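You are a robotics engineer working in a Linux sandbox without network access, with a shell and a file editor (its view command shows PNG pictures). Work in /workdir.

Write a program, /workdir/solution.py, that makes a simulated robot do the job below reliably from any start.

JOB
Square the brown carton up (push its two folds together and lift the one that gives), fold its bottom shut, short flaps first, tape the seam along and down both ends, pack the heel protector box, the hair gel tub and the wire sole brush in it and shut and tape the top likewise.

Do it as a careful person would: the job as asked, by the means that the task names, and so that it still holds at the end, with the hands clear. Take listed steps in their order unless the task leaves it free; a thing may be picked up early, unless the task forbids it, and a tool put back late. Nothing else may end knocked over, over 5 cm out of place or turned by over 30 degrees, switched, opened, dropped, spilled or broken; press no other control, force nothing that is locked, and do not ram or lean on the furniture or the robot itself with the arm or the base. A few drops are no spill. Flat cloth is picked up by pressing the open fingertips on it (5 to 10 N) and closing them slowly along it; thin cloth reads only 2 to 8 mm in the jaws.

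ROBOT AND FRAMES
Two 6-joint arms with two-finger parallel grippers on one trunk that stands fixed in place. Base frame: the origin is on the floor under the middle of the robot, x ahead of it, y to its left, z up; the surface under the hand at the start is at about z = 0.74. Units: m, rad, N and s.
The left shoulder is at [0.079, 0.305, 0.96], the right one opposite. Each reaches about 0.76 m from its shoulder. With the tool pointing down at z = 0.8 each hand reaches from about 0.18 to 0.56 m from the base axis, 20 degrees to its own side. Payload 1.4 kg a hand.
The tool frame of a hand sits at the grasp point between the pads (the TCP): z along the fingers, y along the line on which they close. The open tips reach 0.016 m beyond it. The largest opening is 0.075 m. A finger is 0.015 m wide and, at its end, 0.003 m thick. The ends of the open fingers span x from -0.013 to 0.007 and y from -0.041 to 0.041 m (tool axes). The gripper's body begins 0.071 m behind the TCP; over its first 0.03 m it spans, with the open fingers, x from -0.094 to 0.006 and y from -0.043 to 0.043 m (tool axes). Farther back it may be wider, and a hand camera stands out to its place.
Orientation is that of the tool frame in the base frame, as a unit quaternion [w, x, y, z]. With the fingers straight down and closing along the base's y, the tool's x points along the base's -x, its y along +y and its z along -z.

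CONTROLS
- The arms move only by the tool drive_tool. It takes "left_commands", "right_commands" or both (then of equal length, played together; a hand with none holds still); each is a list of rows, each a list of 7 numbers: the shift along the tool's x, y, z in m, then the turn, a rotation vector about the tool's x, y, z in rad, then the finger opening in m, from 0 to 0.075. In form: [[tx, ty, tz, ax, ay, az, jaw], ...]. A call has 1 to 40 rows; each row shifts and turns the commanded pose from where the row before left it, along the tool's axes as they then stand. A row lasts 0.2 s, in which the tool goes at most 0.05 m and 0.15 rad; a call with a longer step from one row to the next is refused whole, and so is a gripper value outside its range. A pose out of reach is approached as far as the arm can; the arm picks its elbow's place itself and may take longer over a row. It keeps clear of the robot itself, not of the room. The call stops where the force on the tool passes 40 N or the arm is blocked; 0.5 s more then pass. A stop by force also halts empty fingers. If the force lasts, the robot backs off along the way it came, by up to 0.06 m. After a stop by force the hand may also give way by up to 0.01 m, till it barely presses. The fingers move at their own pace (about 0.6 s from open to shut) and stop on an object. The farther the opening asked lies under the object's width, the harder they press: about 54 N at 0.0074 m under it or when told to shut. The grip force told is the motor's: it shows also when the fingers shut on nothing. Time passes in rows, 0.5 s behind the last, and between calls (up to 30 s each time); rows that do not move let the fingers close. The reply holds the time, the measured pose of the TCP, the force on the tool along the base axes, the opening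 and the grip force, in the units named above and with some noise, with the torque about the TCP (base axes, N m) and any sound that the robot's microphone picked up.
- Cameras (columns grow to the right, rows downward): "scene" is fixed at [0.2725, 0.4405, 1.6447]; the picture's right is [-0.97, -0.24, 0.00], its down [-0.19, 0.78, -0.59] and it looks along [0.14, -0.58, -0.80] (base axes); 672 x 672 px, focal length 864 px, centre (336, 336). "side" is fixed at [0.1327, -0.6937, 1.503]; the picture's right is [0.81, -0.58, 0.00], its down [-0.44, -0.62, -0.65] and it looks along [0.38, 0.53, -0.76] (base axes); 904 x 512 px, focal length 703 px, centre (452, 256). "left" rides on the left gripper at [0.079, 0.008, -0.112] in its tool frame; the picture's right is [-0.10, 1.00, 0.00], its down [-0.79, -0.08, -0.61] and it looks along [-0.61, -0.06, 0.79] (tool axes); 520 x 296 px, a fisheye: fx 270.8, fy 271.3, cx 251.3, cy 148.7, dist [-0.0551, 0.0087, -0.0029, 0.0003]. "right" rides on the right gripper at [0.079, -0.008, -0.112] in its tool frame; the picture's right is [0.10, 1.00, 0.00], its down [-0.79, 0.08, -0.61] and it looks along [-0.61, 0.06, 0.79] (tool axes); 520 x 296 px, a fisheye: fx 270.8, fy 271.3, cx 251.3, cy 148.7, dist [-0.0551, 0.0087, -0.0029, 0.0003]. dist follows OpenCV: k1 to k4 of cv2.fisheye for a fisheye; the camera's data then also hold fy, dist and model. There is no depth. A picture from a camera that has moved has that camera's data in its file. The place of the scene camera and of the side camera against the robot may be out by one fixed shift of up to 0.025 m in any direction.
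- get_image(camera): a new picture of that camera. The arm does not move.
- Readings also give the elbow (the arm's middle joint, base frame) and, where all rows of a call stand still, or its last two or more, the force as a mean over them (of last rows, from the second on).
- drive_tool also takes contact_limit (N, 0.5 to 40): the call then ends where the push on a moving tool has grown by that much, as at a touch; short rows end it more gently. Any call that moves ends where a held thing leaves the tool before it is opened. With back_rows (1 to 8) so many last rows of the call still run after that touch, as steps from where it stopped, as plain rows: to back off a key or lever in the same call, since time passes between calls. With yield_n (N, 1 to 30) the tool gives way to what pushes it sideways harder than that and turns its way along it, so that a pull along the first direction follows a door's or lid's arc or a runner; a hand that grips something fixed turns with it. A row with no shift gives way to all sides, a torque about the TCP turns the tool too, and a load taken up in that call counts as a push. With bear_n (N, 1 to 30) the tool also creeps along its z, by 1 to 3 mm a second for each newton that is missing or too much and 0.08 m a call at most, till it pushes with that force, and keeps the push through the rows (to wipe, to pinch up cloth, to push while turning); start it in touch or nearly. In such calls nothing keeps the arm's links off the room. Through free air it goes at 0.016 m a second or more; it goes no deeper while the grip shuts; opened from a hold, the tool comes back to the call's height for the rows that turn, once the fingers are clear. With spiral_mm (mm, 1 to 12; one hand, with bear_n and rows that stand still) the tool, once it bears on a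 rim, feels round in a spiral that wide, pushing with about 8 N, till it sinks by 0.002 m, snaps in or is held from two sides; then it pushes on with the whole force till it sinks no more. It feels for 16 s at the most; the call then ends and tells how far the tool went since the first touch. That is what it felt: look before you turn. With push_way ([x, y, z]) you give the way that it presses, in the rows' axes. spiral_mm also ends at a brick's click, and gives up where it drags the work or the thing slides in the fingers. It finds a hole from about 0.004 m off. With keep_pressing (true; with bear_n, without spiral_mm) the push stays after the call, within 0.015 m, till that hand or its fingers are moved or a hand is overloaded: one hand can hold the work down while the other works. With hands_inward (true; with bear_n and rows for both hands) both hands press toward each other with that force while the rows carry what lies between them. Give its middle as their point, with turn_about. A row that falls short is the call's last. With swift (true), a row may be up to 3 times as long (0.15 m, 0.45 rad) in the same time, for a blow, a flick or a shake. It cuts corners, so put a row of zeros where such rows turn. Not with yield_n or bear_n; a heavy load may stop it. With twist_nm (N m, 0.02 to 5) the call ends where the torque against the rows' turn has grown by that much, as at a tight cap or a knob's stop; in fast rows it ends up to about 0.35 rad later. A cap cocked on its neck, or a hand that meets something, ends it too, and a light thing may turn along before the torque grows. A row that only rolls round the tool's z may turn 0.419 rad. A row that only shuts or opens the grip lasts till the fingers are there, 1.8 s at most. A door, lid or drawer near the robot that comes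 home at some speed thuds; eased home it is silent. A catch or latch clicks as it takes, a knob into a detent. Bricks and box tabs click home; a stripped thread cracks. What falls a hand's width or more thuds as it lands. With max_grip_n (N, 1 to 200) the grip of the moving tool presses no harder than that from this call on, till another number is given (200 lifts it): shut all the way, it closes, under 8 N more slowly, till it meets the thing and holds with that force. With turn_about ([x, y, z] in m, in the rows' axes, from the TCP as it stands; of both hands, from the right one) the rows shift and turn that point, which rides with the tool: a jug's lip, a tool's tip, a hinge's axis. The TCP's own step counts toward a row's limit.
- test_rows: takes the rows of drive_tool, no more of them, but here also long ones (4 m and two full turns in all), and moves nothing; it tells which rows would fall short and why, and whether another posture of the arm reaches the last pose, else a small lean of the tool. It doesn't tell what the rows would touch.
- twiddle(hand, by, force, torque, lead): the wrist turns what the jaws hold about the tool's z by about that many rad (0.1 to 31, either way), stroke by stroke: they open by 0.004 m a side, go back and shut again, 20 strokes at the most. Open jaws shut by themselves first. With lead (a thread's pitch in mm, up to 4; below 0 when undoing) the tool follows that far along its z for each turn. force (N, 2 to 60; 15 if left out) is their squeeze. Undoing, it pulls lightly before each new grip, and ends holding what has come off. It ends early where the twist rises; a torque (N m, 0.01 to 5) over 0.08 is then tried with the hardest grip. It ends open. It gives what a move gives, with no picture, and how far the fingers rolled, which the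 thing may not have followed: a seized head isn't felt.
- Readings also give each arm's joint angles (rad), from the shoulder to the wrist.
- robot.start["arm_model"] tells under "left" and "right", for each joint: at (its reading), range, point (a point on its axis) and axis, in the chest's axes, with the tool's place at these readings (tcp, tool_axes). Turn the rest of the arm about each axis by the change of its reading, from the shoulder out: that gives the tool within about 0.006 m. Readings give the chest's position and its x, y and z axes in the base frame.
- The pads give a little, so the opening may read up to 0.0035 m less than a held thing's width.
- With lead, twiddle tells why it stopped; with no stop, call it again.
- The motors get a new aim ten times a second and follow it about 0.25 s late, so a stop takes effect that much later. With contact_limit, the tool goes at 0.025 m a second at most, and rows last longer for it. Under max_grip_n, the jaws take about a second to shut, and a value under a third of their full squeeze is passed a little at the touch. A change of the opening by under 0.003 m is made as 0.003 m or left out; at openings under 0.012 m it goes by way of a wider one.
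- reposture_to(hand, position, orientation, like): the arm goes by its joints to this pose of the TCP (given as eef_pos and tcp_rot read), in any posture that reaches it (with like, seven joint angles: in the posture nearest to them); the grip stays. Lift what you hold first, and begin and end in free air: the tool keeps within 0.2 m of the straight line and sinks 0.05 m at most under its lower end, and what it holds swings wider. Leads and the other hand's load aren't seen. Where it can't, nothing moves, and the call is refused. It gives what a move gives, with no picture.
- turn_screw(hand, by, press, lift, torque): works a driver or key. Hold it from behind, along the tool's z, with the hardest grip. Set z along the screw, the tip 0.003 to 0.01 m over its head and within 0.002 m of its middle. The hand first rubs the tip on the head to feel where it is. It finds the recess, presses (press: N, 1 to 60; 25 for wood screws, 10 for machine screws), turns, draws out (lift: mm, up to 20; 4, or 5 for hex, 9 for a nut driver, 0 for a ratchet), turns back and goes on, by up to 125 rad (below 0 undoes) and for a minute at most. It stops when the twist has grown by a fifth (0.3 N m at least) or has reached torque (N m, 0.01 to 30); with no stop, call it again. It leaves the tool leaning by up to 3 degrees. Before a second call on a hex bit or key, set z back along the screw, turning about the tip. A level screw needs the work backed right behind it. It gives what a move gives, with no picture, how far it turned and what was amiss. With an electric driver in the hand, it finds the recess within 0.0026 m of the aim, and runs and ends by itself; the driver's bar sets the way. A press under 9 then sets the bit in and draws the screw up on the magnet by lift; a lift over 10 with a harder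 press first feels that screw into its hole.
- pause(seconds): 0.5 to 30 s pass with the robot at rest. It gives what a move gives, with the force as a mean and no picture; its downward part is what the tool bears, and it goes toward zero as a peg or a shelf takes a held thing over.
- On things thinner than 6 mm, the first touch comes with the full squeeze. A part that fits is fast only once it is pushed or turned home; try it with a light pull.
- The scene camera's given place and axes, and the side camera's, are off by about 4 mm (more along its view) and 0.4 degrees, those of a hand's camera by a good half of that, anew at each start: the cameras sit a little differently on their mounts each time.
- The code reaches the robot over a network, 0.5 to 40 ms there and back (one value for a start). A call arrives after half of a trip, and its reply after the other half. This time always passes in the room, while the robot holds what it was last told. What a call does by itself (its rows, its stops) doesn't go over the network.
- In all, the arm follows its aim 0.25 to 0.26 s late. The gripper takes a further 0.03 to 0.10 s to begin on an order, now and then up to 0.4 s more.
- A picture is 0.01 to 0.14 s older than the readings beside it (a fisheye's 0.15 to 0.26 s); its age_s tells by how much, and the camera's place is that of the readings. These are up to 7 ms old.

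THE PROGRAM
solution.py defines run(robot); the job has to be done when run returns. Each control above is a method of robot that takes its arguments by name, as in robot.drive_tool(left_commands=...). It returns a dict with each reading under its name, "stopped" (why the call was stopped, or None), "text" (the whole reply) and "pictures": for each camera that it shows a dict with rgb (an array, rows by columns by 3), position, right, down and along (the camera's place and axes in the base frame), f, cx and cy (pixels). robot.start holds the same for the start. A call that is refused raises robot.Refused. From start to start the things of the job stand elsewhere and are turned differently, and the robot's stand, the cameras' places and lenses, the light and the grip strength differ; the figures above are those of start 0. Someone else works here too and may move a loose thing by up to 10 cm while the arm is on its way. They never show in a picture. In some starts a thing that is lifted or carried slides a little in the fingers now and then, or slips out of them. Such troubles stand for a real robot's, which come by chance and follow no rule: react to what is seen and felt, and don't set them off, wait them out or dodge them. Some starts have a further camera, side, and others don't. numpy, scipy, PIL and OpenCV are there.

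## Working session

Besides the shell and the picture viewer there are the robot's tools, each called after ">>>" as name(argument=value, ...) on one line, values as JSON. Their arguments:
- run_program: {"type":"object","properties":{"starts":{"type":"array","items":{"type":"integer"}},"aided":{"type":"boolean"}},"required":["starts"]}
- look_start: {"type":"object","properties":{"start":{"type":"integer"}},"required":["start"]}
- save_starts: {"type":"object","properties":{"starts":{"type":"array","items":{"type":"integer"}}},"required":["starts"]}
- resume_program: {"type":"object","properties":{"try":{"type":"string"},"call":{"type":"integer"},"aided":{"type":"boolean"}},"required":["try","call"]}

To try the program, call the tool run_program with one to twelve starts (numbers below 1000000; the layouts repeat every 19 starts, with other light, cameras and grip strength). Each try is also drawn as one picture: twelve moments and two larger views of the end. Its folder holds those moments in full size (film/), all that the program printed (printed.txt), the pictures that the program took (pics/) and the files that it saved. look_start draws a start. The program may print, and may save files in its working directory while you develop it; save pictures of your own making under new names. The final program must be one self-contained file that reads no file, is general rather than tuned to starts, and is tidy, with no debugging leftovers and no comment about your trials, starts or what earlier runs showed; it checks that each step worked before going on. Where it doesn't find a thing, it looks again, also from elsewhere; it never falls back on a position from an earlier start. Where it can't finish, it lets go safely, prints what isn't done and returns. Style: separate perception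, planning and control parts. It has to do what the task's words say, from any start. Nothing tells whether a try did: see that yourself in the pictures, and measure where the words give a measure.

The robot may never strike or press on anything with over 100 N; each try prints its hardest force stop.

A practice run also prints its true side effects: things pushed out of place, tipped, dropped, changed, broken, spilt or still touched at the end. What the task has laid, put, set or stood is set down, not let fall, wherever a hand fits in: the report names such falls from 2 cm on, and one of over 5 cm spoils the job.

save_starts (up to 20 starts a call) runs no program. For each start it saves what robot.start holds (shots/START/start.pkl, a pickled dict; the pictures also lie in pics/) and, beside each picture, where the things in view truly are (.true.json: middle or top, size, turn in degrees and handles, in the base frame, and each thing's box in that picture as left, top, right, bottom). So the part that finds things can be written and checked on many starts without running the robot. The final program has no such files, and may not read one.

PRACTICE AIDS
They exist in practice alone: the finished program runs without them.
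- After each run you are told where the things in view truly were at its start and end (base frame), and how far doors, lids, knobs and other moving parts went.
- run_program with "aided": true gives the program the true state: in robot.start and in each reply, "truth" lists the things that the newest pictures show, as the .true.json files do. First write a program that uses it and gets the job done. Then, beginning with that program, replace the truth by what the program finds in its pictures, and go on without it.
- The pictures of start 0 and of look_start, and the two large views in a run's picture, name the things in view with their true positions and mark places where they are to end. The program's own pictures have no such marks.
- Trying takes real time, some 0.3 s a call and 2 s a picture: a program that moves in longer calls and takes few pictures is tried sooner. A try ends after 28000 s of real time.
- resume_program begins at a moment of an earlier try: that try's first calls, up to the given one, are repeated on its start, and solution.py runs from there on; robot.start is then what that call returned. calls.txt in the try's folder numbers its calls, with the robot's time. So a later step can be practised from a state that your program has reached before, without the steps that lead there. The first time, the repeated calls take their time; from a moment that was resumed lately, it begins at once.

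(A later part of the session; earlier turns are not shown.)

```bash
cd /workdir; cat src/c_control.py src/b1_things.py
```

```text
# =============================================================================
# Control
# =============================================================================

ROW_TIME, MAX_ROWS = 0.2, 40
STIFFNESS = vec(80, 80, 80, 10, 10, 10)  # N m per rad, from the shoulder to the wrist
LEVERS = vec(0.5, 0.5, 0.35, 0.25, 0.19, 0.06)  # about how far the fingertips are from each joint's axis
FINGERTIP = vec(0, 0, 0.016)
NO_FORCE = np.zeros(3)
# An arm that ends a call much farther from its command counts as blocked: in a firm push, and in a light one.
MAX_STRAIN, LIGHT_STRAIN = 0.114, 0.085


class Trouble(Exception):
    """A step that did not work."""


class Arm:
    """One arm: its model, its last reading, its true pose by that, the pose aimed at and the pose that it was told for it."""

    def __init__(self, side, reading, model):
        self.side = side
        self.flaws = Flaws(Kinematics(model[side], np.array(reading["chest position"])))
        self.body = Body(self.flaws.nominal)
        self.kin = self.body.kin = self.flaws.kin
        self.carry()
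        self.read(reading)
        self.aim, self.told, self.adrift = self.pose, self.reading, False
        self.push = NO_FORCE  # the force that the working point of the tool is to exert
        self.trim = np.zeros(6)  # what is added to the joints against friction and unforeseen loads
        self.jaw = OPEN if self.width > OPEN - 0.003 else self.width

    def read(self, reading):
        w, x, y, z = reading[self.side + "_tcp_rot"]
        self.reading = pose(reading[self.side + "_eef_pos"], Rotation.from_quat([x, y, z, w]).as_matrix())
        self.force = np.array(reading.get(self.side + "_mean force", reading[self.side + "_ft_force"]))
        self.moment = np.array(reading[self.side + "_moment"])
        self.width = reading[self.side + "_grip_width"]
        self.q = np.array(reading[self.side + "_joint angles"])[[0, 1, 3, 4, 5, 6]]
        self.stance = self.q, self.kin.burden(self.q, self.weight_at, self.weight)
        self.pose = self.flaws.true(self.reading, *self.stance)

    def calibrate(self, flaws):
        """Take a better guess at the arm's flaws; the arm itself stays where it is."""
        before, self.flaws, self.kin, self.body.kin = self.pose, flaws, flaws.kin, flaws.kin
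        self.pose = flaws.true(self.reading, *self.stance)
        self.aim = self.pose @ inverse(before) @ self.aim

    def carry(self, cargo=np.zeros((0, 4)), weight=0.0, weight_at=np.zeros(3)):
        """Note what the hand holds: its balls, its weight and where that acts."""
        self.cargo, self.weight, self.weight_at, self.point = cargo, weight, weight_at, FINGERTIP

    def halt(self):
        """After a stop the robot holds the arm about where it is; just where is not known."""
        self.aim, self.told, self.push = self.pose, self.reading, NO_FORCE
        self.trim, self.adrift = np.zeros(6), True

    @property
    def lag(self):
        """From where the working point is to where it is aimed, leaving out the way in which it pushes."""
        lag = apply(self.aim, self.point) - apply(self.pose, self.point)
        return lag - self.push * (self.push @ lag) / max(self.push @ self.push, 1e-9)

    def give(self, T, push):
        """The posture at a pose, and how far its soft joints give way under the load and the push."""
        q = self.kin.joints(T)
        torque = sum((force[..., None, :] @ self.kin.jacobian(q, apply(T, point))[..., :3, :])[..., 0, :]
                     for point, force in ((self.point, push), (self.weight_at, Z * self.weight)))
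        return q, torque / STIFFNESS

    def loaded(self, T, push, strain=MAX_STRAIN):
        """The pose to tell so that the soft arm stands at T while it bears its load and pushes."""
        q, give = self.give(T, push)
        behind = (T if gap(T, self.pose)[0] < 0.04 else self.aim)[:3, 3] - self.pose[:3, 3]
        motors = q - self.flaws.sag * self.kin.burden(q, self.weight_at, self.weight)
        shares = np.arange(25, -1, -1)[:, None] / 25
        told = self.flaws.nominal.forward(motors + shares * (give + self.trim)) @ inverse(self.kin.forward(q)) @ T
        bearable = np.linalg.norm(told[:, :3, 3] - told[-1, :3, 3] + behind, axis=1) < strain
        return told[bearable.argmax() if bearable.any() else -1]

    def retrim(self, most, gain=0.8):
        """Make up for what the arm trails behind its aim, with about so many newtons at most."""
        limit = most * LEVERS / STIFFNESS
        wanted = shifted(self.aim, apply(self.pose, self.point) + self.lag - apply(self.aim, self.point))
        self.trim = np.clip(self.trim + gain * (self.kin.joints(wanted) - self.kin.joints(self.pose)), -limit, limit)

    def margin(self, T, push=NO_FORCE):
        """How far (rad) the arm stays from its limits at a pose, and at the pose that it is told for that."""
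        q, give = self.give(T, push)
        return np.minimum(self.kin.margin(T), self.kin.slack(q + give))

    def held(self, jaw=None):
        """The balls that ride on the tool: its cargo, then the hand."""
        return np.vstack([self.cargo, self.body.hand(max(self.jaw, self.width) if jaw is None else jaw)])

    def balls(self, T=None, jaw=None):
        """The room that the arm takes from the other one."""
        return guarded(self.body.balls(self.kin.joints(self.aim if T is None else T), self.held(jaw)))


class Rig:
    """The robot, driven by tool poses in the base frame. A stage is a pose, or a pose and a push."""

    def __init__(self, robot, model=None):
        self.robot = robot
        self.left, self.right = self.arms = [Arm(s, robot.start, model or robot.start["arm_model"]) for s in SIDES]
        self.reply = robot.start

    def note(self, reply):
        self.reply = reply
        for arm in self.arms:
            arm.read(reply)
        return reply

    def follow(self, paths, jaws=None, speed=0.15, spin=0.6, strain=MAX_STRAIN, **options):
        """Lead the arms through their lists of stages, in step. Returns why it stopped early, or None."""
        jaws = jaws or {}
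        arms = [a for a in self.arms if a in paths or a in jaws]
        steps = {a: [(a.aim, a.push, a.told)] for a in arms}
        stages = max([len(p) for p in paths.values()] + [1])
        for i in range(stages):
            goals, most = {}, strain if i == stages - 1 else MAX_STRAIN
            for a in arms:
                stage = paths[a][min(i, len(paths[a]) - 1)] if a in paths else (a.aim, a.push)
                aim, push = stage if isinstance(stage, tuple) else (stage, NO_FORCE)
                goals[a] = (aim, push, a.loaded(aim, push, most) if a in paths else a.told)
            gaps = [gap(steps[a][-1][2], goals[a][2]) for a in arms]
            count = max(1, *(math.ceil(max(d / speed, r / spin) / ROW_TIME - 1e-6) for d, r in gaps))
            for a in arms:
                start, goal = steps[a][-1], goals[a]
                steps[a] += [(blend(start[0], goal[0], s), (1 - s) * start[1] + s * goal[1], blend(start[2], goal[2], s))
                             for s in np.arange(1, count + 1) / count]
        for a in arms:
            a.jaw = float(np.clip(jaws.get(a, a.jaw), SHUT, OPEN))
        for first in range(0, len(steps[arms[0]]) - 1, MAX_ROWS):
            parts = {a: steps[a][first:first + MAX_ROWS + 1] for a in arms}
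            rows = {a.side + "_commands": [self._row(A[2], B[2], a.jaw) for A, B in zip(p, p[1:])]
                    for a, p in parts.items()}
            reply = self.note(self.robot.drive_tool(**rows, **options))
            stopped = reply["stopped"] or ("out of reach" if "out of reach" in reply["text"] else None)
            if stopped:
                for a in self.arms if reply["stopped"] else arms:
                    a.halt()
                return stopped
            for a in arms:
                a.aim, a.push, a.told = parts[a][-1]
        return None

    @staticmethod
    def _row(A, B, jaw):
        step = inverse(A) @ B
        return [float(v) for v in (*step[:3, 3], *rotvec(step[:3, :3]), jaw)]

    def move(self, arm, *path, jaw=None, **options):
        return self.follow({arm: list(path)}, {} if jaw is None else {arm: jaw}, **options)

    def other(self, arm):
        return self.right if arm is self.left else self.left

    def travel(self, arm, goal, blocks, jaw=None, speed=0.24):
        """Take an arm through free air to a pose, round the blocks and the other arm."""
        arm.trim = np.zeros(6)
        if arm.adrift:
            self.reposture(arm, arm.pose)
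        held = arm.held(None if jaw is None else max(jaw, arm.width))
        route = find_route(arm.body, held, Obstacles(blocks, self.other(arm).balls()),
                           arm.kin.joints(arm.aim), arm.kin.joints(goal))
        if route is None:
            raise Trouble("the %s arm has no free way" % arm.side)
        path = []
        for a, b in zip(route, route[1:]):
            count = max(1, math.ceil(np.abs(b - a).max() / 0.02))
            path += [arm.kin.forward(a + (b - a) * k / count) for k in range(1, count + 1)]
        rows = [arm.aim]
        for T, ahead in zip(path, path[1:]):
            far, turn = gap(rows[-1], ahead)
            if max(far / speed, turn / 0.7) > 0.9 * ROW_TIME:
                rows.append(T)
        stopped = self.move(arm, *rows[1:], goal, jaw=jaw, speed=speed, spin=0.7)
        if stopped:
            raise Trouble("the %s arm was stopped on its way: %s" % (arm.side, stopped))

    def reposture(self, arm, goal):
        """Go to a pose by the joints; this also ties the robot's commanded pose to the one on record."""
        told = arm.loaded(goal, NO_FORCE)
        x, y, z, w = Rotation.from_matrix(told[:3, :3]).as_quat()
        self.note(self.robot.reposture_to(hand=arm.side, position=told[:3, 3].tolist(), orientation=[w, x, y, z],
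                                          like=np.insert(arm.q, 2, 0.0).tolist()))
        arm.aim, arm.push, arm.told, arm.adrift = goal, NO_FORCE, told, False

    def creep(self, paths, most=10.0, jaws=None, near=0.005, tries=3, speed=0.06, **options):
        """Lead the arms through their stages, catching up at each, so that they keep to the way against resistance."""
        for i in range(max(len(p) for p in paths.values())):
            lags = dict.fromkeys(paths, np.inf)
            for _ in range(tries):
                stopped = self.follow({a: [p[min(i, len(p) - 1)]] for a, p in paths.items()},
                                      {a: j[i] for a, j in (jaws or {}).items()}, speed=speed, **options)
                if stopped:
                    return stopped
                for a in paths:
                    stuck = np.linalg.norm(a.lag) > max(0.7 * lags[a], 0.01)
                    a.retrim(most, 2.0 if stuck else 0.8)
                    lags[a] = np.linalg.norm(a.lag)
                if max(lags.values()) < near:
                    break
        return None

    def settle(self, arm, rounds=2):
        """Take out what the soft arm trails behind its aim in free air."""
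        for _ in range(rounds):
            if max(np.multiply(gap(arm.pose, arm.aim), (1, 0.1))) < 0.002:
                break
            arm.retrim(8.0)
            self.move(arm, arm.aim)

    def grip(self, arm, jaw, **options):
        return self.follow({}, {arm: jaw}, **options)

    def rest(self, seconds=0.5):
        self.note(self.robot.pause(seconds=seconds))


TABLE = 0.74
RIGHT, FAR, LEFT, NEAR = range(4)


PLAIN, CARD, TAPE, RED, PINK, BLUE, WOOD, BRISTLE, SLATE = range(9)  # paints


class Block:
    """A box, or the upright drum inside of it."""

    def __init__(self, frame, size, paint=PLAIN, drum=False):
        self.frame, self.half, self.paint, self.drum = frame, np.asarray(size, float) / 2, paint, drum


class Thing:
    """A rigid thing at a place. Its parts are blocks in its own frame."""

    def __init__(self, parts, frame):
        self.parts, self.frame = parts, frame

    def moved(self, frame):
        return Thing(self.parts, frame)

    def nudged(self, change):
        return self.moved(nudged(self.frame, change))

    def blocks(self):
        return [Block(self.frame @ part.frame, 2 * part.half, part.paint, part.drum) for part in self.parts]


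TABLE_TOP = Block(pose((0.73, 0, TABLE - 0.05)), (1.0, 2.4, 0.1))
BACKGROUND = Block(pose((0.95, 0, TABLE)), (0.4, 2.4, 0.54))  # the back of the table is left to the other things on it
TRUNK = [Block(pose((-0.115, 0, 0.58)), (0.6, 1.0, 0.6)), Block(pose((-0.1, 0, 1.2)), (0.2, 0.08, 1.0))]


class Carton:
    """The carton: origin in its middle, x along the long walls, z from the bottom to the top.

    Sides 0 to 3 face +x, +y, -x and -y. The ends are -1 (bottom) and 1 (top). The skew is how far the short walls
    are from square, and a flap's angle counts inward from the plane of its wall.
    """

    LENGTH, WIDTH, CARD, FLAP = 0.2, 0.13, 0.0036, 0.066
    HINGE = (0.0443, 0.0482)  # from the middle to the flaps of a short and of a long wall

    def __init__(self, frame, skew=0.0, flaps=None):
        self.frame, self.skew = frame, skew
        self.flaps = {end: np.zeros(4) if flaps is None else np.array(flaps[end], float) for end in (-1, 1)}

    def moved(self, frame):
        return Carton(frame, self.skew, self.flaps)

    def nudged(self, change):
        """The carton with its near wall moved by six numbers, its skew changed by the next and its flaps by the rest."""
        other = Carton(np.eye(4), self.skew + change[6], {-1: self.flaps[-1] + change[7:11], 1: self.flaps[1] + change[11:]})
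        return other.moved(nudged(self.wall(NEAR), change) @ inverse(other.wall(NEAR)))

    def folded(self, angles):
        """The same carton with some of the flaps at its +z end, by side, at other angles."""
        other = self.moved(self.frame)
        for side, angle in angles.items():
            other.flaps[1][side] = angle
        return other

    @classmethod
    def lying(cls, x, y, yaw, skew=0.0):
        """The carton on its near wall, whose middle is at x and y, with the +z end to the right of its x."""
        turn = rot(Z * yaw) @ rot(X * math.pi / 2)
        middle = vec(math.sin(skew), math.cos(skew), 0) * cls.WIDTH / 2 + Y * cls.CARD
        return cls(pose(vec(x, y, TABLE) + turn @ middle, turn), skew)

    def standing(self, x, y, yaw):
        """The same carton stood on its -z end."""
        shut = self.flaps[-1][FAR] > 45 * DEG
        return self.moved(pose((x, y, TABLE + self.HINGE[1] + (self.CARD if shut else self.FLAP)), rot(Z * yaw)))

    def settled(self):
        """The same carton at rest on the table, on the wall or the end that faces down."""
        down = min([self.wall(side)[:3, 1] for side in range(4)] + [self.frame[:3, 2], -self.frame[:3, 2]], key=lambda way: way[2])
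        level = self.moved(turn_about(self.frame[:3, 3], np.cross(down, -Z) / np.sinc(math.acos(min(1.0, -down[2])) / math.pi)) @ self.frame)
        bearing = [panel for (_, end), panel in level.panels().items() if self.upright or not end]
        lowest = min(panel.frame[2, 3] - np.abs(panel.frame[2, :3]) @ panel.half for panel in bearing)
        return level.moved(shifted(level.frame, Z * (TABLE - lowest)))

    def ways_to_rest(self):
        """The carton on each of its faces and, unless an end is shut, also lying less square."""
        ways = [self.moved(pose(self.frame[:3, 3], rot(turn * 90 * DEG))).settled() for turn in (0 * X, X, 2 * X, -X, Y, -Y)]
        if max(self.flaps[end].min() for end in (-1, 1)) < 45 * DEG:
            ways += [Carton.lying(*self.frame[:2, 3], 0, skew * DEG) for skew in (30, 60, 88)]
        return ways

    @property
    def upright(self):
        return abs(self.frame[2, 2]) > 0.7

    @property
    def flat(self):
        return self.skew > 75 * DEG

    def flipped(self):
        """The same carton with the names of its two ends exchanged."""
        flaps = {end: self.flaps[-end][[RIGHT, NEAR, LEFT, FAR]] for end in (-1, 1)}
        return Carton(self.frame @ pose(R=rot(X * math.pi)), -self.skew, flaps)

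    def reversed(self):
        """The same carton with the names of its opposite sides exchanged."""
        return Carton(self.frame @ pose(R=rot(Z * math.pi)), self.skew, {end: np.roll(self.flaps[end], 2) for end in (-1, 1)})

    @property
    def foot(self):
        """Of a lying carton: x, y and yaw of the wall that it lies on."""
        return (*self.wall(NEAR)[:2, 3], yaw_of(self.frame))

    def span(self, side):
        return self.LENGTH if side % 2 else self.WIDTH

    def wall(self, side, end=1):
        """A wall's frame: origin in the middle of its inner face, y outward, z toward that end."""
        sin, cos = math.sin(self.skew), math.cos(self.skew)
        sign = 1 if side < 2 else -1
        x, y, out_x, out_y = sign * (vec(sin * self.WIDTH / 2, cos * self.WIDTH / 2, 0, 1) if side % 2 else vec(self.LENGTH / 2, 0, cos, -sin))
        return self.frame @ vec([end * out_y, out_x, 0, x], [-end * out_x, out_y, 0, y], [0, 0, end, 0], [0, 0, 0, 1])

    def flap(self, side, end, angle=None):
        """A flap's frame: origin in the middle of its hinge, y outward, z toward its free edge."""
        angle = self.flaps[end][side] if angle is None else angle
        sin, cos = math.sin(angle), math.cos(angle)
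        return self.wall(side, end) @ vec([1, 0, 0, 0], [0, cos, -sin, 0], [0, sin, cos, self.HINGE[side % 2]], [0, 0, 0, 1])

    def panels(self):
        """The walls (side, 0) and the flaps (side, end) as blocks."""
        out = {}
        for side in range(4):
            out[side, 0] = Block(self.wall(side) @ pose(Y * self.CARD / 2),
                                 (self.span(side), self.CARD, 2 * self.HINGE[side % 2]), CARD)
            for end in (-1, 1):
                out[side, end] = Block(self.flap(side, end) @ pose((0, self.CARD / 2, self.FLAP / 2)),
                                       (self.span(side) - 0.005, self.CARD, self.FLAP), CARD)
        return out

    def blocks(self):
        return list(self.panels().values())


class Gun:
    """The tape gun as it lies on its side: origin in its middle, x to its nose, z up. It tapes toward its -y."""

    LEVEL, WEIGHT, HEAVY_AT = TABLE + 0.029, 3.6, vec(0.015, 0, 0)
    ROLLER, RADIUS, HANDLE = vec(0.1415, -0.0505, 0), 0.012, 0.022
    BALLS = np.array([(x, -0.0177, 0, 0.015) for x in (-0.145, -0.12, -0.095, -0.07)]
                     + [(0.034 + 0.032 * math.cos(a), 0.008 + 0.032 * math.sin(a), 0, 0.029) for a in np.arange(8) * math.pi / 4]
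                     + [(0.1, -0.035, 0, 0.028), (0.135, -0.045, 0, 0.026), (-0.02, -0.01, -0.007, 0.022)])
    PARTS = [Block(pose((-0.0905, -0.0177, 0)), (0.127, 0.022, 0.032), RED), Block(pose(ROLLER), (0.023, 0.023, 0.05), PLAIN, True),
             Block(pose((0.034, 0.008, 0)), (0.11, 0.11, 0.048), TAPE, True), Block(pose((0.034, 0.008, 0.001)), (0.076, 0.076, 0.048), RED, True),
             Block(pose((0.105, -0.0075, 0), rot(Z * -65 * DEG)), (0.09, 0.001, 0.048), TAPE)]
    # The hand can take it in the first ways where it lies, but can tape with it only in the last.
    CARRYING = np.array([pose((-0.062, -0.0177, 0), hand(0, pitch * DEG)) for pitch in (-16, -8, 0, 10, 20, 30)])
    TAPING = pose([(-0.048, -0.0177, -0.002)], rot(-Y * 15 * DEG) @ hand(math.pi))

    @classmethod
    def lying(cls, x, y, yaw):
        return pose((x, y, cls.LEVEL), rot(Z * yaw))

    @staticmethod
    def blocks(frame):
        return [Block(frame @ pose(middle), size) for middle, size in (((-0.09, -0.0177, -0.007), (0.13, 0.024, 0.044)),
                                                                       ((0.034, 0.008, 0), (0.11, 0.11, 0.058)),
                                                                       ((0.11, -0.035, 0), (0.09, 0.056, 0.058)))]


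class Good:
    """A thing to be packed: origin in the middle of its underside, x along its length.

    The fingertips take it at grip. In the carton they set it down at slot, with the hand leaning so far to the near side.
    """

    def __init__(self, name, size, ways, grip, slot, lean, parts):
        self.parts = parts
        self.name, self.size, self.grip, self.slot, self.lean = name, vec(*size), vec(*grip), vec(*slot), lean * DEG
        self.alike = pose(R=rot(np.outer(np.arange(ways) * 2 * math.pi / ways, Z)))  # turns that leave its shape the same
        self.jaw = min(0.075, size[1] + 0.026)
        reach = (size[0] - size[1]) / 2
        self.balls = np.array([(x, 0, size[2] / 2, 0.6 * size[1]) for x in np.linspace(-reach, reach, 5)])

    def blocks(self, frame):
        return [Block(frame @ pose(Z * self.size[2] / 2), self.size)]


# Nothing tall may lie at the left end of the carton, where a flap is bent far in.
BOX = Good("heel protector box", (0.075, 0.05, 0.032), 2, (0.012, 0, 0.018), (-0.028, -0.017), -1,
           [Block(pose(Z * 0.016), (0.075, 0.05, 0.032), PINK)])
TUB = Good("hair gel tub", (0.054, 0.054, 0.037), 24, (0, 0, 0.022), (0.062, -0.017), -2,
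           [Block(pose(Z * 0.0305), (0.054, 0.054, 0.012), BLUE, True), Block(pose(Z * 0.0125), (0.047, 0.047, 0.025), BLUE, True)])
BRUSH = Good("wire sole brush", (0.14, 0.03, 0.026), 2, (0.02, 0, 0.003), (0.035, 0.037), 18,
             [Block(pose((0.033, 0, 0.007)), (0.074, 0.029, 0.014), WOOD), Block(pose((0.04, 0, 0.015)), (0.052, 0.025, 0.01), BRISTLE),
              *(Block(pose((-0.036, 0.0045 * s, 0.007), rot(Z * 5.5 * DEG * s)), (0.067, 0.0135, 0.014), WOOD) for s in (1, -1))])
GOODS = (BOX, TUB, BRUSH)
BOARD = Block(pose(Z * 0.004), (0.17, 0.22, 0.008), SLATE)  # what the goods lie on
```

```bash
cd /workdir; cat src/b4_eye.py src/b8_space.py
```

```text
def spread_of(thing, shift, turn):
    """By how much the numbers of a thing at rest may be off, if its place is known so well."""
    if not isinstance(thing, Carton):
        return vec(shift, shift, 0.003, 0.01, 0.01, turn)
    if thing.flat:
        return vec(shift, shift, 0.0005, 0.003, 0.003, turn, *[0.01] * 9)
    taped = [thing.flaps[end].min() > 80 * DEG for end in (-1, 1)]
    flaps = [0.03 if taped[0] or thing.upright else 0.1] * 4 + [0.08 if taped[1] else 0.3] * 4
    return vec(shift, shift, 0.0015, 0.015, 0.015, turn, 0.02 if any(taped) else 0.12, *flaps)


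class Eye:
    """Looks, and keeps a belief about the things on the table and about the robot's own flaws."""

    KINDS = {"carton": Carton.lying(0.4, 0, 0, 88 * DEG), "gun": Thing(Gun.PARTS, Gun.lying(0.4, 0, 0)),
             **{good.name: Thing(good.parts, pose((0.4, 0, TABLE + 0.004))) for good in GOODS},
             "board": Thing([BOARD], pose((0.4, 0, TABLE)))}
    ENOUGH, FAIR = 25, 0.36  # a thing is seen with so many points of its edges in view, and so much support for them

    def __init__(self, rig):
        self.rig, self.belief, self.fit, self.last_seen = rig, Belief(), None, None
        for arm in rig.arms:
            self.belief = self.belief.with_(arm.side, arm.flaws, Flaws.SPREAD)
        self.fixed = [name for name in rig.robot.start["pictures"] if name not in SIDES]
        for name in self.fixed:
            camera = Thing([], View(rig.robot.start["pictures"][name], name).told)
            self.belief = self.belief.with_(name, camera, [0.012] * 3 + [0.007] * 3)

    @property
    def carton(self):
        return self.belief.guesses.get("carton")

    @property
    def board(self):
        """The board as a block; far below the table while it is not found."""
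        return self.belief.guesses.get("board", Thing([BOARD], pose())).blocks()[0]

    def knows(self, name):
        return name in self.belief.guesses

    def frame(self, name):
        return self.belief.guesses[name].frame

    def blocks(self, but=()):
        """All that stands on the table besides the carton, as plain blocks."""
        known = {"gun": Gun.blocks, "board": lambda _: [self.board], **{good.name: good.blocks for good in GOODS}}
        return [BACKGROUND] + [block for name, blocks in known.items() if self.knows(name) and name not in but
                               for block in blocks(self.frame(name))]

    def expect(self, carton):
        self.belief = self.belief.with_("carton", carton, spread_of(carton, 0.015, 0.12))

    def lift(self, name):
        """Forget a thing that a hand takes; returns where it lay."""
        frame, self.belief = self.frame(name), self.belief.without(name)
        return frame

    def set_down(self, name, frame):
        thing = self.KINDS[name].moved(frame)
        self.belief = self.belief.with_(name, thing, spread_of(thing, 0.008, 0.1))

    def see_held(self, name, arm, hold):
        """The frame of a held thing in the hand's, as the pictures show it; None if they do not."""
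        self.belief = self.belief.with_(name, self.KINDS[name].moved(arm.pose @ hold), [0.005] * 3 + [0.06] * 3)
        self.look(held=name)
        frame = self.lift(name)
        return inverse(arm.pose) @ frame if self.seen(name) else None

    def seen(self, name, fit=None):
        support, count = (fit or self.fit).support(name)
        return count >= self.ENOUGH and support >= self.FAIR

    def lost(self, name, fit=None):
        support, count = (fit or self.fit).support(name)
        return count >= self.ENOUGH and support < self.FAIR

    def look(self, hands=SIDES, sought=(), held=None):
        """Take pictures, follow up all that they show and search them for the things sought."""
        self.rig.rest()
        self.digest([self._view(name, held is None) for name in (*self.fixed, *hands)], sought, held)
        for arm in self.rig.arms:
            arm.calibrate(self.belief.guesses[arm.side])

    def _view(self, name, cargo_hides):
        own = next((arm for arm in self.rig.arms if arm.side == name), None)
        view = View(self.rig.robot.get_image(camera=name)["pictures"][name], name, own and own.stance)
        for arm in self.rig.arms:
            balls = arm.body.balls(arm.q, arm.body.hand(arm.width))[:9 if arm is own else None] + (0, 0, 0, 0.008)
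            view.balls = np.vstack([view.balls, balls, placed(arm.pose, arm.cargo if cargo_hides else [])])
        if own:
            view.mask_hand(own.reading, own.width)
        return view

    def digest(self, views, sought=(), held=None):
        prior = self.belief
        for name in prior.things():
            prior = prior.loosened(name, np.pad((0.002, 0.002, 0, 0, 0, 0.015), (0, len(prior.spans[name]) - 6)))
        fit = self._first_fit(prior, views)
        for name, thing in prior.things().items():
            if name == "carton":
                fit = self._follow_carton(fit, thing)
            elif self.lost(name, fit) and name != held:
                fit = self._seek(fit, name, [thing], (thing.frame[:2, 3], 0.14))
        for name in sought:
            goods = [fit.belief.guesses[good.name].frame[:2, 3] for good in GOODS if good.name in fit.belief.guesses]
            if name not in prior.guesses and (name != "board" or goods):
                fit = self._seek(fit, name, [self.KINDS[name]], (np.mean(goods, 0), 0.12) if name == "board" else None)
        self.belief, self.fit = fit.belief, fit
        if self.seen("carton"):
            self.last_seen = self.carton
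        for name in self.belief.things():
            if name not in ("carton", held):
                self._put_on_support(name)

    @staticmethod
    def _first_fit(prior, views):
        """The fit of what is known; where a wrist's offsets are still in doubt, the best of several."""
        doubtful = [number for view in views if view.stance for number in prior.spans[view.name][3:6]
                    if prior.covariance[number, number] > (1.5 * DEG) ** 2]
        if not doubtful:
            return Fit(prior, views)
        steps = np.eye(len(prior.covariance) + 6 * len(views))[doubtful] * 4 * DEG
        return max((Fit(prior, views, (40, 20, 10, 5), step) for step in (0 * steps[0], *steps, *-steps)), key=lambda fit: fit.score)

    def _follow_carton(self, fit, expected):
        """The fit with the carton as expected, or else as it was before, or else in any way in which it may have fallen."""
        for shapes, distance in (([expected, self.last_seen or expected], 0.12), (expected.ways_to_rest(), 0.25)):
            fit = self._try_flaps(fit)
            support, count = fit.support("carton")
            if support > 0.48 or count < self.ENOUGH:
                return fit
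            fit = self._seek(fit, "carton", shapes, (expected.frame[:2, 3], distance))
        return self._try_flaps(fit)

    def _seek(self, fit, name, shapes, near=None):
        """The fit with a thing put where it is seen best, in one of the ways in which it may lie."""
        others = [block for key, thing in fit.belief.things().items() if key not in (name, "board") for block in thing.blocks()]
        fit.place_cameras()
        places = [place for shape in shapes for place in likely_places(shape, fit.views, others, 4, near)]
        known, change, tries = fit.prior.without(name), np.delete(fit.change, fit.prior.spans.get(name, [])), []
        for place in places:
            spread = spread_of(place, 0.015, 0.12)
            tries.append(Fit(known.with_(name, place, spread), fit.views, (16, 8, 5), np.insert(change, len(known.covariance), 0 * spread)))
        DBG2('seek', name, [(round(p.rating, 2), round(t.score), np.round(t.support(name), 2).tolist()) for p, t in zip(places, tries)], round(fit.score))
        return max([fit] + [attempt for attempt in tries if self.seen(name, attempt)], key=lambda attempt: attempt.score)

    def _try_flaps(self, fit):
        """The fit with other angles for those flaps at the carton's open end whose edges are not found."""
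        for side in () if fit.prior.guesses["carton"].flat else range(4):
            support, count = fit.support("carton", [3 * side + 2])
            if support < 0.5 and count >= 8:
                tries, number = [], fit.prior.spans["carton"][11 + side]
                for angle in np.arange(-25, 120, 13) * DEG:
                    change = fit.change.copy()
                    change[number] = angle - fit.prior.guesses["carton"].flaps[1][side]
                    tries.append(Fit(fit.prior, fit.views, (6,), change))
                best = Fit(fit.prior, fit.views, (8, 5), max(tries, key=lambda attempt: attempt.score).change)
                fit = best if best.score > fit.score + 3 else fit
        return fit

    def _put_on_support(self, name):
        """Use that a thing lies level, on the table or on the board."""
        frame, board = self.frame(name), self.board
        inside = (board.half - np.abs(apply(inverse(board.frame), frame[:3, 3])))[:2].min() if self.knows("board") else 0
        level = {"gun": Gun.LEVEL, "board": TABLE}.get(name, TABLE + 2 * board.half[2] * (inside > 0) if abs(inside) > 0.01 else None)
        if level is not None:
            for number, change in zip((2, 3, 4), (level - frame[2, 3], frame[1, 2], -frame[0, 2])):
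                self.belief = self.belief.pinned(name, number, change, 0.001 if number == 2 else 0.005)


# =============================================================================
# Planning: the room that the arms need
# =============================================================================

class Body:
    """The links and the hand of one arm as balls: rows of x, y, z and radius."""

    UPRIGHT = vec(0, 0, math.pi / 2, 0, math.pi / 2, 0)
    # Link, and the ball's place ahead of and above the shoulder in the upright posture.
    LINKS = [(0, -0.02, -0.055, 0.06), (0, 0, 0, 0.05), (1, 0, 0.09, 0.04), (1, 0, 0.18, 0.04), (1, 0, 0.264, 0.052), (2, 0.05, 0.315, 0.048),
             (2, 0.11, 0.324, 0.036), (2, 0.155, 0.324, 0.036), (2, 0.2, 0.324, 0.036), (2, 0.245, 0.324, 0.046),
             (3, 0.315, 0.372, 0.038), (4, 0.319, 0.324, 0.038)]
    PALM = ([(-0.044, 0, -0.128, 0.033), (0.08, 0, -0.114, 0.018), (0.045, 0, -0.12, 0.008), (0.015, 0, -0.125, 0.008)]
            + [(x, y, -0.084, 0.019) for x in (-0.077, -0.044, -0.011) for y in (-0.026, 0, 0.026)]
            + [(-0.088, y, -0.076, 0.009) for y in (-0.037, -0.012, 0.012, 0.037)])
    FINGER = np.array([(-0.003, 0.002, 0.011, 0.005), (-0.0035, 0.0025, 0.0055, 0.006), (-0.004, 0.003, 0.0, 0.007),
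                       (-0.006, 0.004, -0.0075, 0.008), (-0.008, 0.005, -0.015, 0.009), (-0.0085, 0.006, -0.024, 0.01),
                       (-0.009, 0.007, -0.033, 0.011), (-0.026, 0.007, -0.036, 0.011), (-0.0105, 0.008, -0.045, 0.012),
                       (-0.012, 0.009, -0.056, 0.013), (-0.04, 0.009, -0.056, 0.013), (-0.068, 0.009, -0.06, 0.013)])
    FIXED = 2  # so many of the first balls stay where they are
    ENDS = 14  # so many of the last balls are the slim ends of the two fingers
    GUARD = vec(*[0.008] * 10, 0.026, 0.01)  # the robot keeps its links so much farther from the other arm

    def __init__(self, kin):
        self.kin = kin
        back = [inverse(T) for T in kin.frames(self.UPRIGHT)]
        shoulder = apply(inverse(back[0]), kin.points[1])
        self.owner = [link[0] for link in self.LINKS]
        self.centres = np.array([(*apply(back[i], shoulder + vec(x, 0, z)), 1) for i, x, z, _ in self.LINKS])
        self.radii = [link[3] for link in self.LINKS]

    def hand(self, jaw):
        fingers = np.stack([(self.FINGER + vec(0, jaw / 2, 0, 0)) * vec(1, s, 1, 1) for s in (1, -1)], 1)
        return np.vstack([self.PALM, fingers[::-1].reshape(-1, 4)])

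    def balls(self, q, held):
        """The arm's balls in a posture, followed by those that ride on the tool."""
        frames = self.kin.frames(q)
        links = (frames[..., self.owner, :, :] @ self.centres[:, :, None])[..., 0]
        links[..., 3] = self.radii
        return np.concatenate([links, placed(frames[..., -1, :, :] @ self.kin.home, held)], -2)


def placed(T, balls):
    balls = np.asarray(balls, float).reshape(-1, 4)
    centres = apply(T, balls[:, :3])
    return np.concatenate([centres, np.broadcast_to(balls[:, 3:], centres.shape[:-1] + (1,))], -1)


def guarded(balls):
    """An arm's balls as large as the other arm has to take them."""
    balls = balls.copy()
    balls[..., :len(Body.GUARD), 3] += Body.GUARD
    return balls


def apart(a, b):
    """The least distance between two sets of balls."""
    p, q = a[..., :3], b[..., :3]
    squares = (p * p).sum(-1)[..., None] + (q * q).sum(-1)[..., None, :] - 2 * p @ np.swapaxes(q, -1, -2)
    return (np.sqrt(np.maximum(squares, 0)) - a[..., :, None, 3] - b[..., None, :, 3]).min((-1, -2))


class Obstacles:
    """Blocks to keep clear of, blocks that the fingertips may touch, and perhaps the other arm's balls."""

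    ARM_GAP = 0.006

    def __init__(self, blocks, balls=None, touched=()):
        self.count = len(blocks)
        blocks = [*blocks, *touched]
        back = inverse(np.array([b.frame for b in blocks]))
        self.turns, self.shifts = back[:, :3, :3].reshape(-1, 3).T, back[:, :3, 3].ravel()
        self.halves = np.array([b.half for b in blocks]).ravel()
        self.balls = balls

    def distances(self, balls):
        """Rows for the balls, columns for the blocks."""
        d = np.abs(balls[..., :3] @ self.turns + self.shifts) - self.halves
        x, y, z = d[..., 0::3], d[..., 1::3], d[..., 2::3]
        outside = np.sqrt(np.maximum(x, 0) ** 2 + np.maximum(y, 0) ** 2 + np.maximum(z, 0) ** 2)
        d = outside + np.minimum(np.maximum(np.maximum(x, y), z), 0) - balls[..., 3:]
        d[..., -Body.ENDS:, self.count:] = np.inf
        return d

    def room(self, balls):
        room = self.distances(balls[..., Body.FIXED:, :]).min((-1, -2))
        return room if self.balls is None else np.minimum(room, apart(guarded(balls), self.balls) - self.ARM_GAP)


def find_route(body, held, obstacles, start, goal, wanted=0.03):
    """Postures that lead from one posture to another with room to spare, or None."""
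    kin = body.kin
    low, high = np.minimum(kin.limits[:, 0] + 0.1, np.minimum(start, goal)), np.maximum(kin.limits[:, 1] - 0.1, np.maximum(start, goal))
    low[2] = min(0.5, start[2], goal[2])
    weights = vec(0.45, 0.45, 0.35, 0.2, 0.17, 0.08)
    ends = [(q, obstacles.room(body.balls(q, held)) - 0.002) for q in (start, goal)]
    rng = np.random.default_rng(0)

    def length(a, b):
        return np.linalg.norm((a - b) * weights, axis=-1)

    def fits(q):
        need = min(wanted, *(room + 0.15 * length(q, end) for end, room in ends))
        balls = body.balls(q, held)
        return obstacles.room(balls) >= need and np.linalg.norm(balls[len(body.LINKS) - 1, :2] - kin.base[:2]) > 0.1

    def clear(a, b):
        count = math.ceil(length(a, b) / 0.012)
        return all(fits(a + (b - a) * k / count) for k in rng.permutation(count) + 1)

    def chain(tree, i):
        return [] if i is None else chain(tree, tree[1][i]) + [tree[0][i]]

    if clear(start, goal):
        return [start, goal]
    trees = [([start], [None]), ([goal], [None])]
    for attempt in range(1500):
        (nodes, parents), (others, _) = trees[attempt % 2], trees[1 - attempt % 2]
        spread = 0.25 + attempt / 1000
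        target = np.clip(start + rng.uniform(-0.1, 1.1) * (goal - start) + rng.normal(0, spread, 6), low, high)
        near = int(length(np.array(nodes), target).argmin())
        q = nodes[near] + (target - nodes[near]) * min(1.0, rng.uniform(0.04, 0.2) / max(length(nodes[near], target), 1e-9))
        if not clear(nodes[near], q):
            continue
        nodes.append(q)
        parents.append(near)
        meet = int(length(np.array(others), q).argmin())
        if clear(q, others[meet]):
            i, j = (len(nodes) - 1, meet) if attempt % 2 == 0 else (meet, len(nodes) - 1)
            route = chain(trees[0], i) + chain(trees[1], j)[::-1]
            break
    else:
        return None
    for _ in range(40):
        i, j = sorted(rng.integers(0, len(route) - 1, 2))
        a, b = (route[k] + rng.uniform() * (route[k + 1] - route[k]) for k in (i, j))
        if i < j and clear(a, b):
            route = route[:i + 1] + [a, b] + route[j + 1:]
    short = [0]
    while short[-1] < len(route) - 1:
        short.append(next(k for k in range(len(route) - 1, short[-1], -1)
                          if k == short[-1] + 1 or clear(route[short[-1]], route[k])))
    return [route[k] for k in short]
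```

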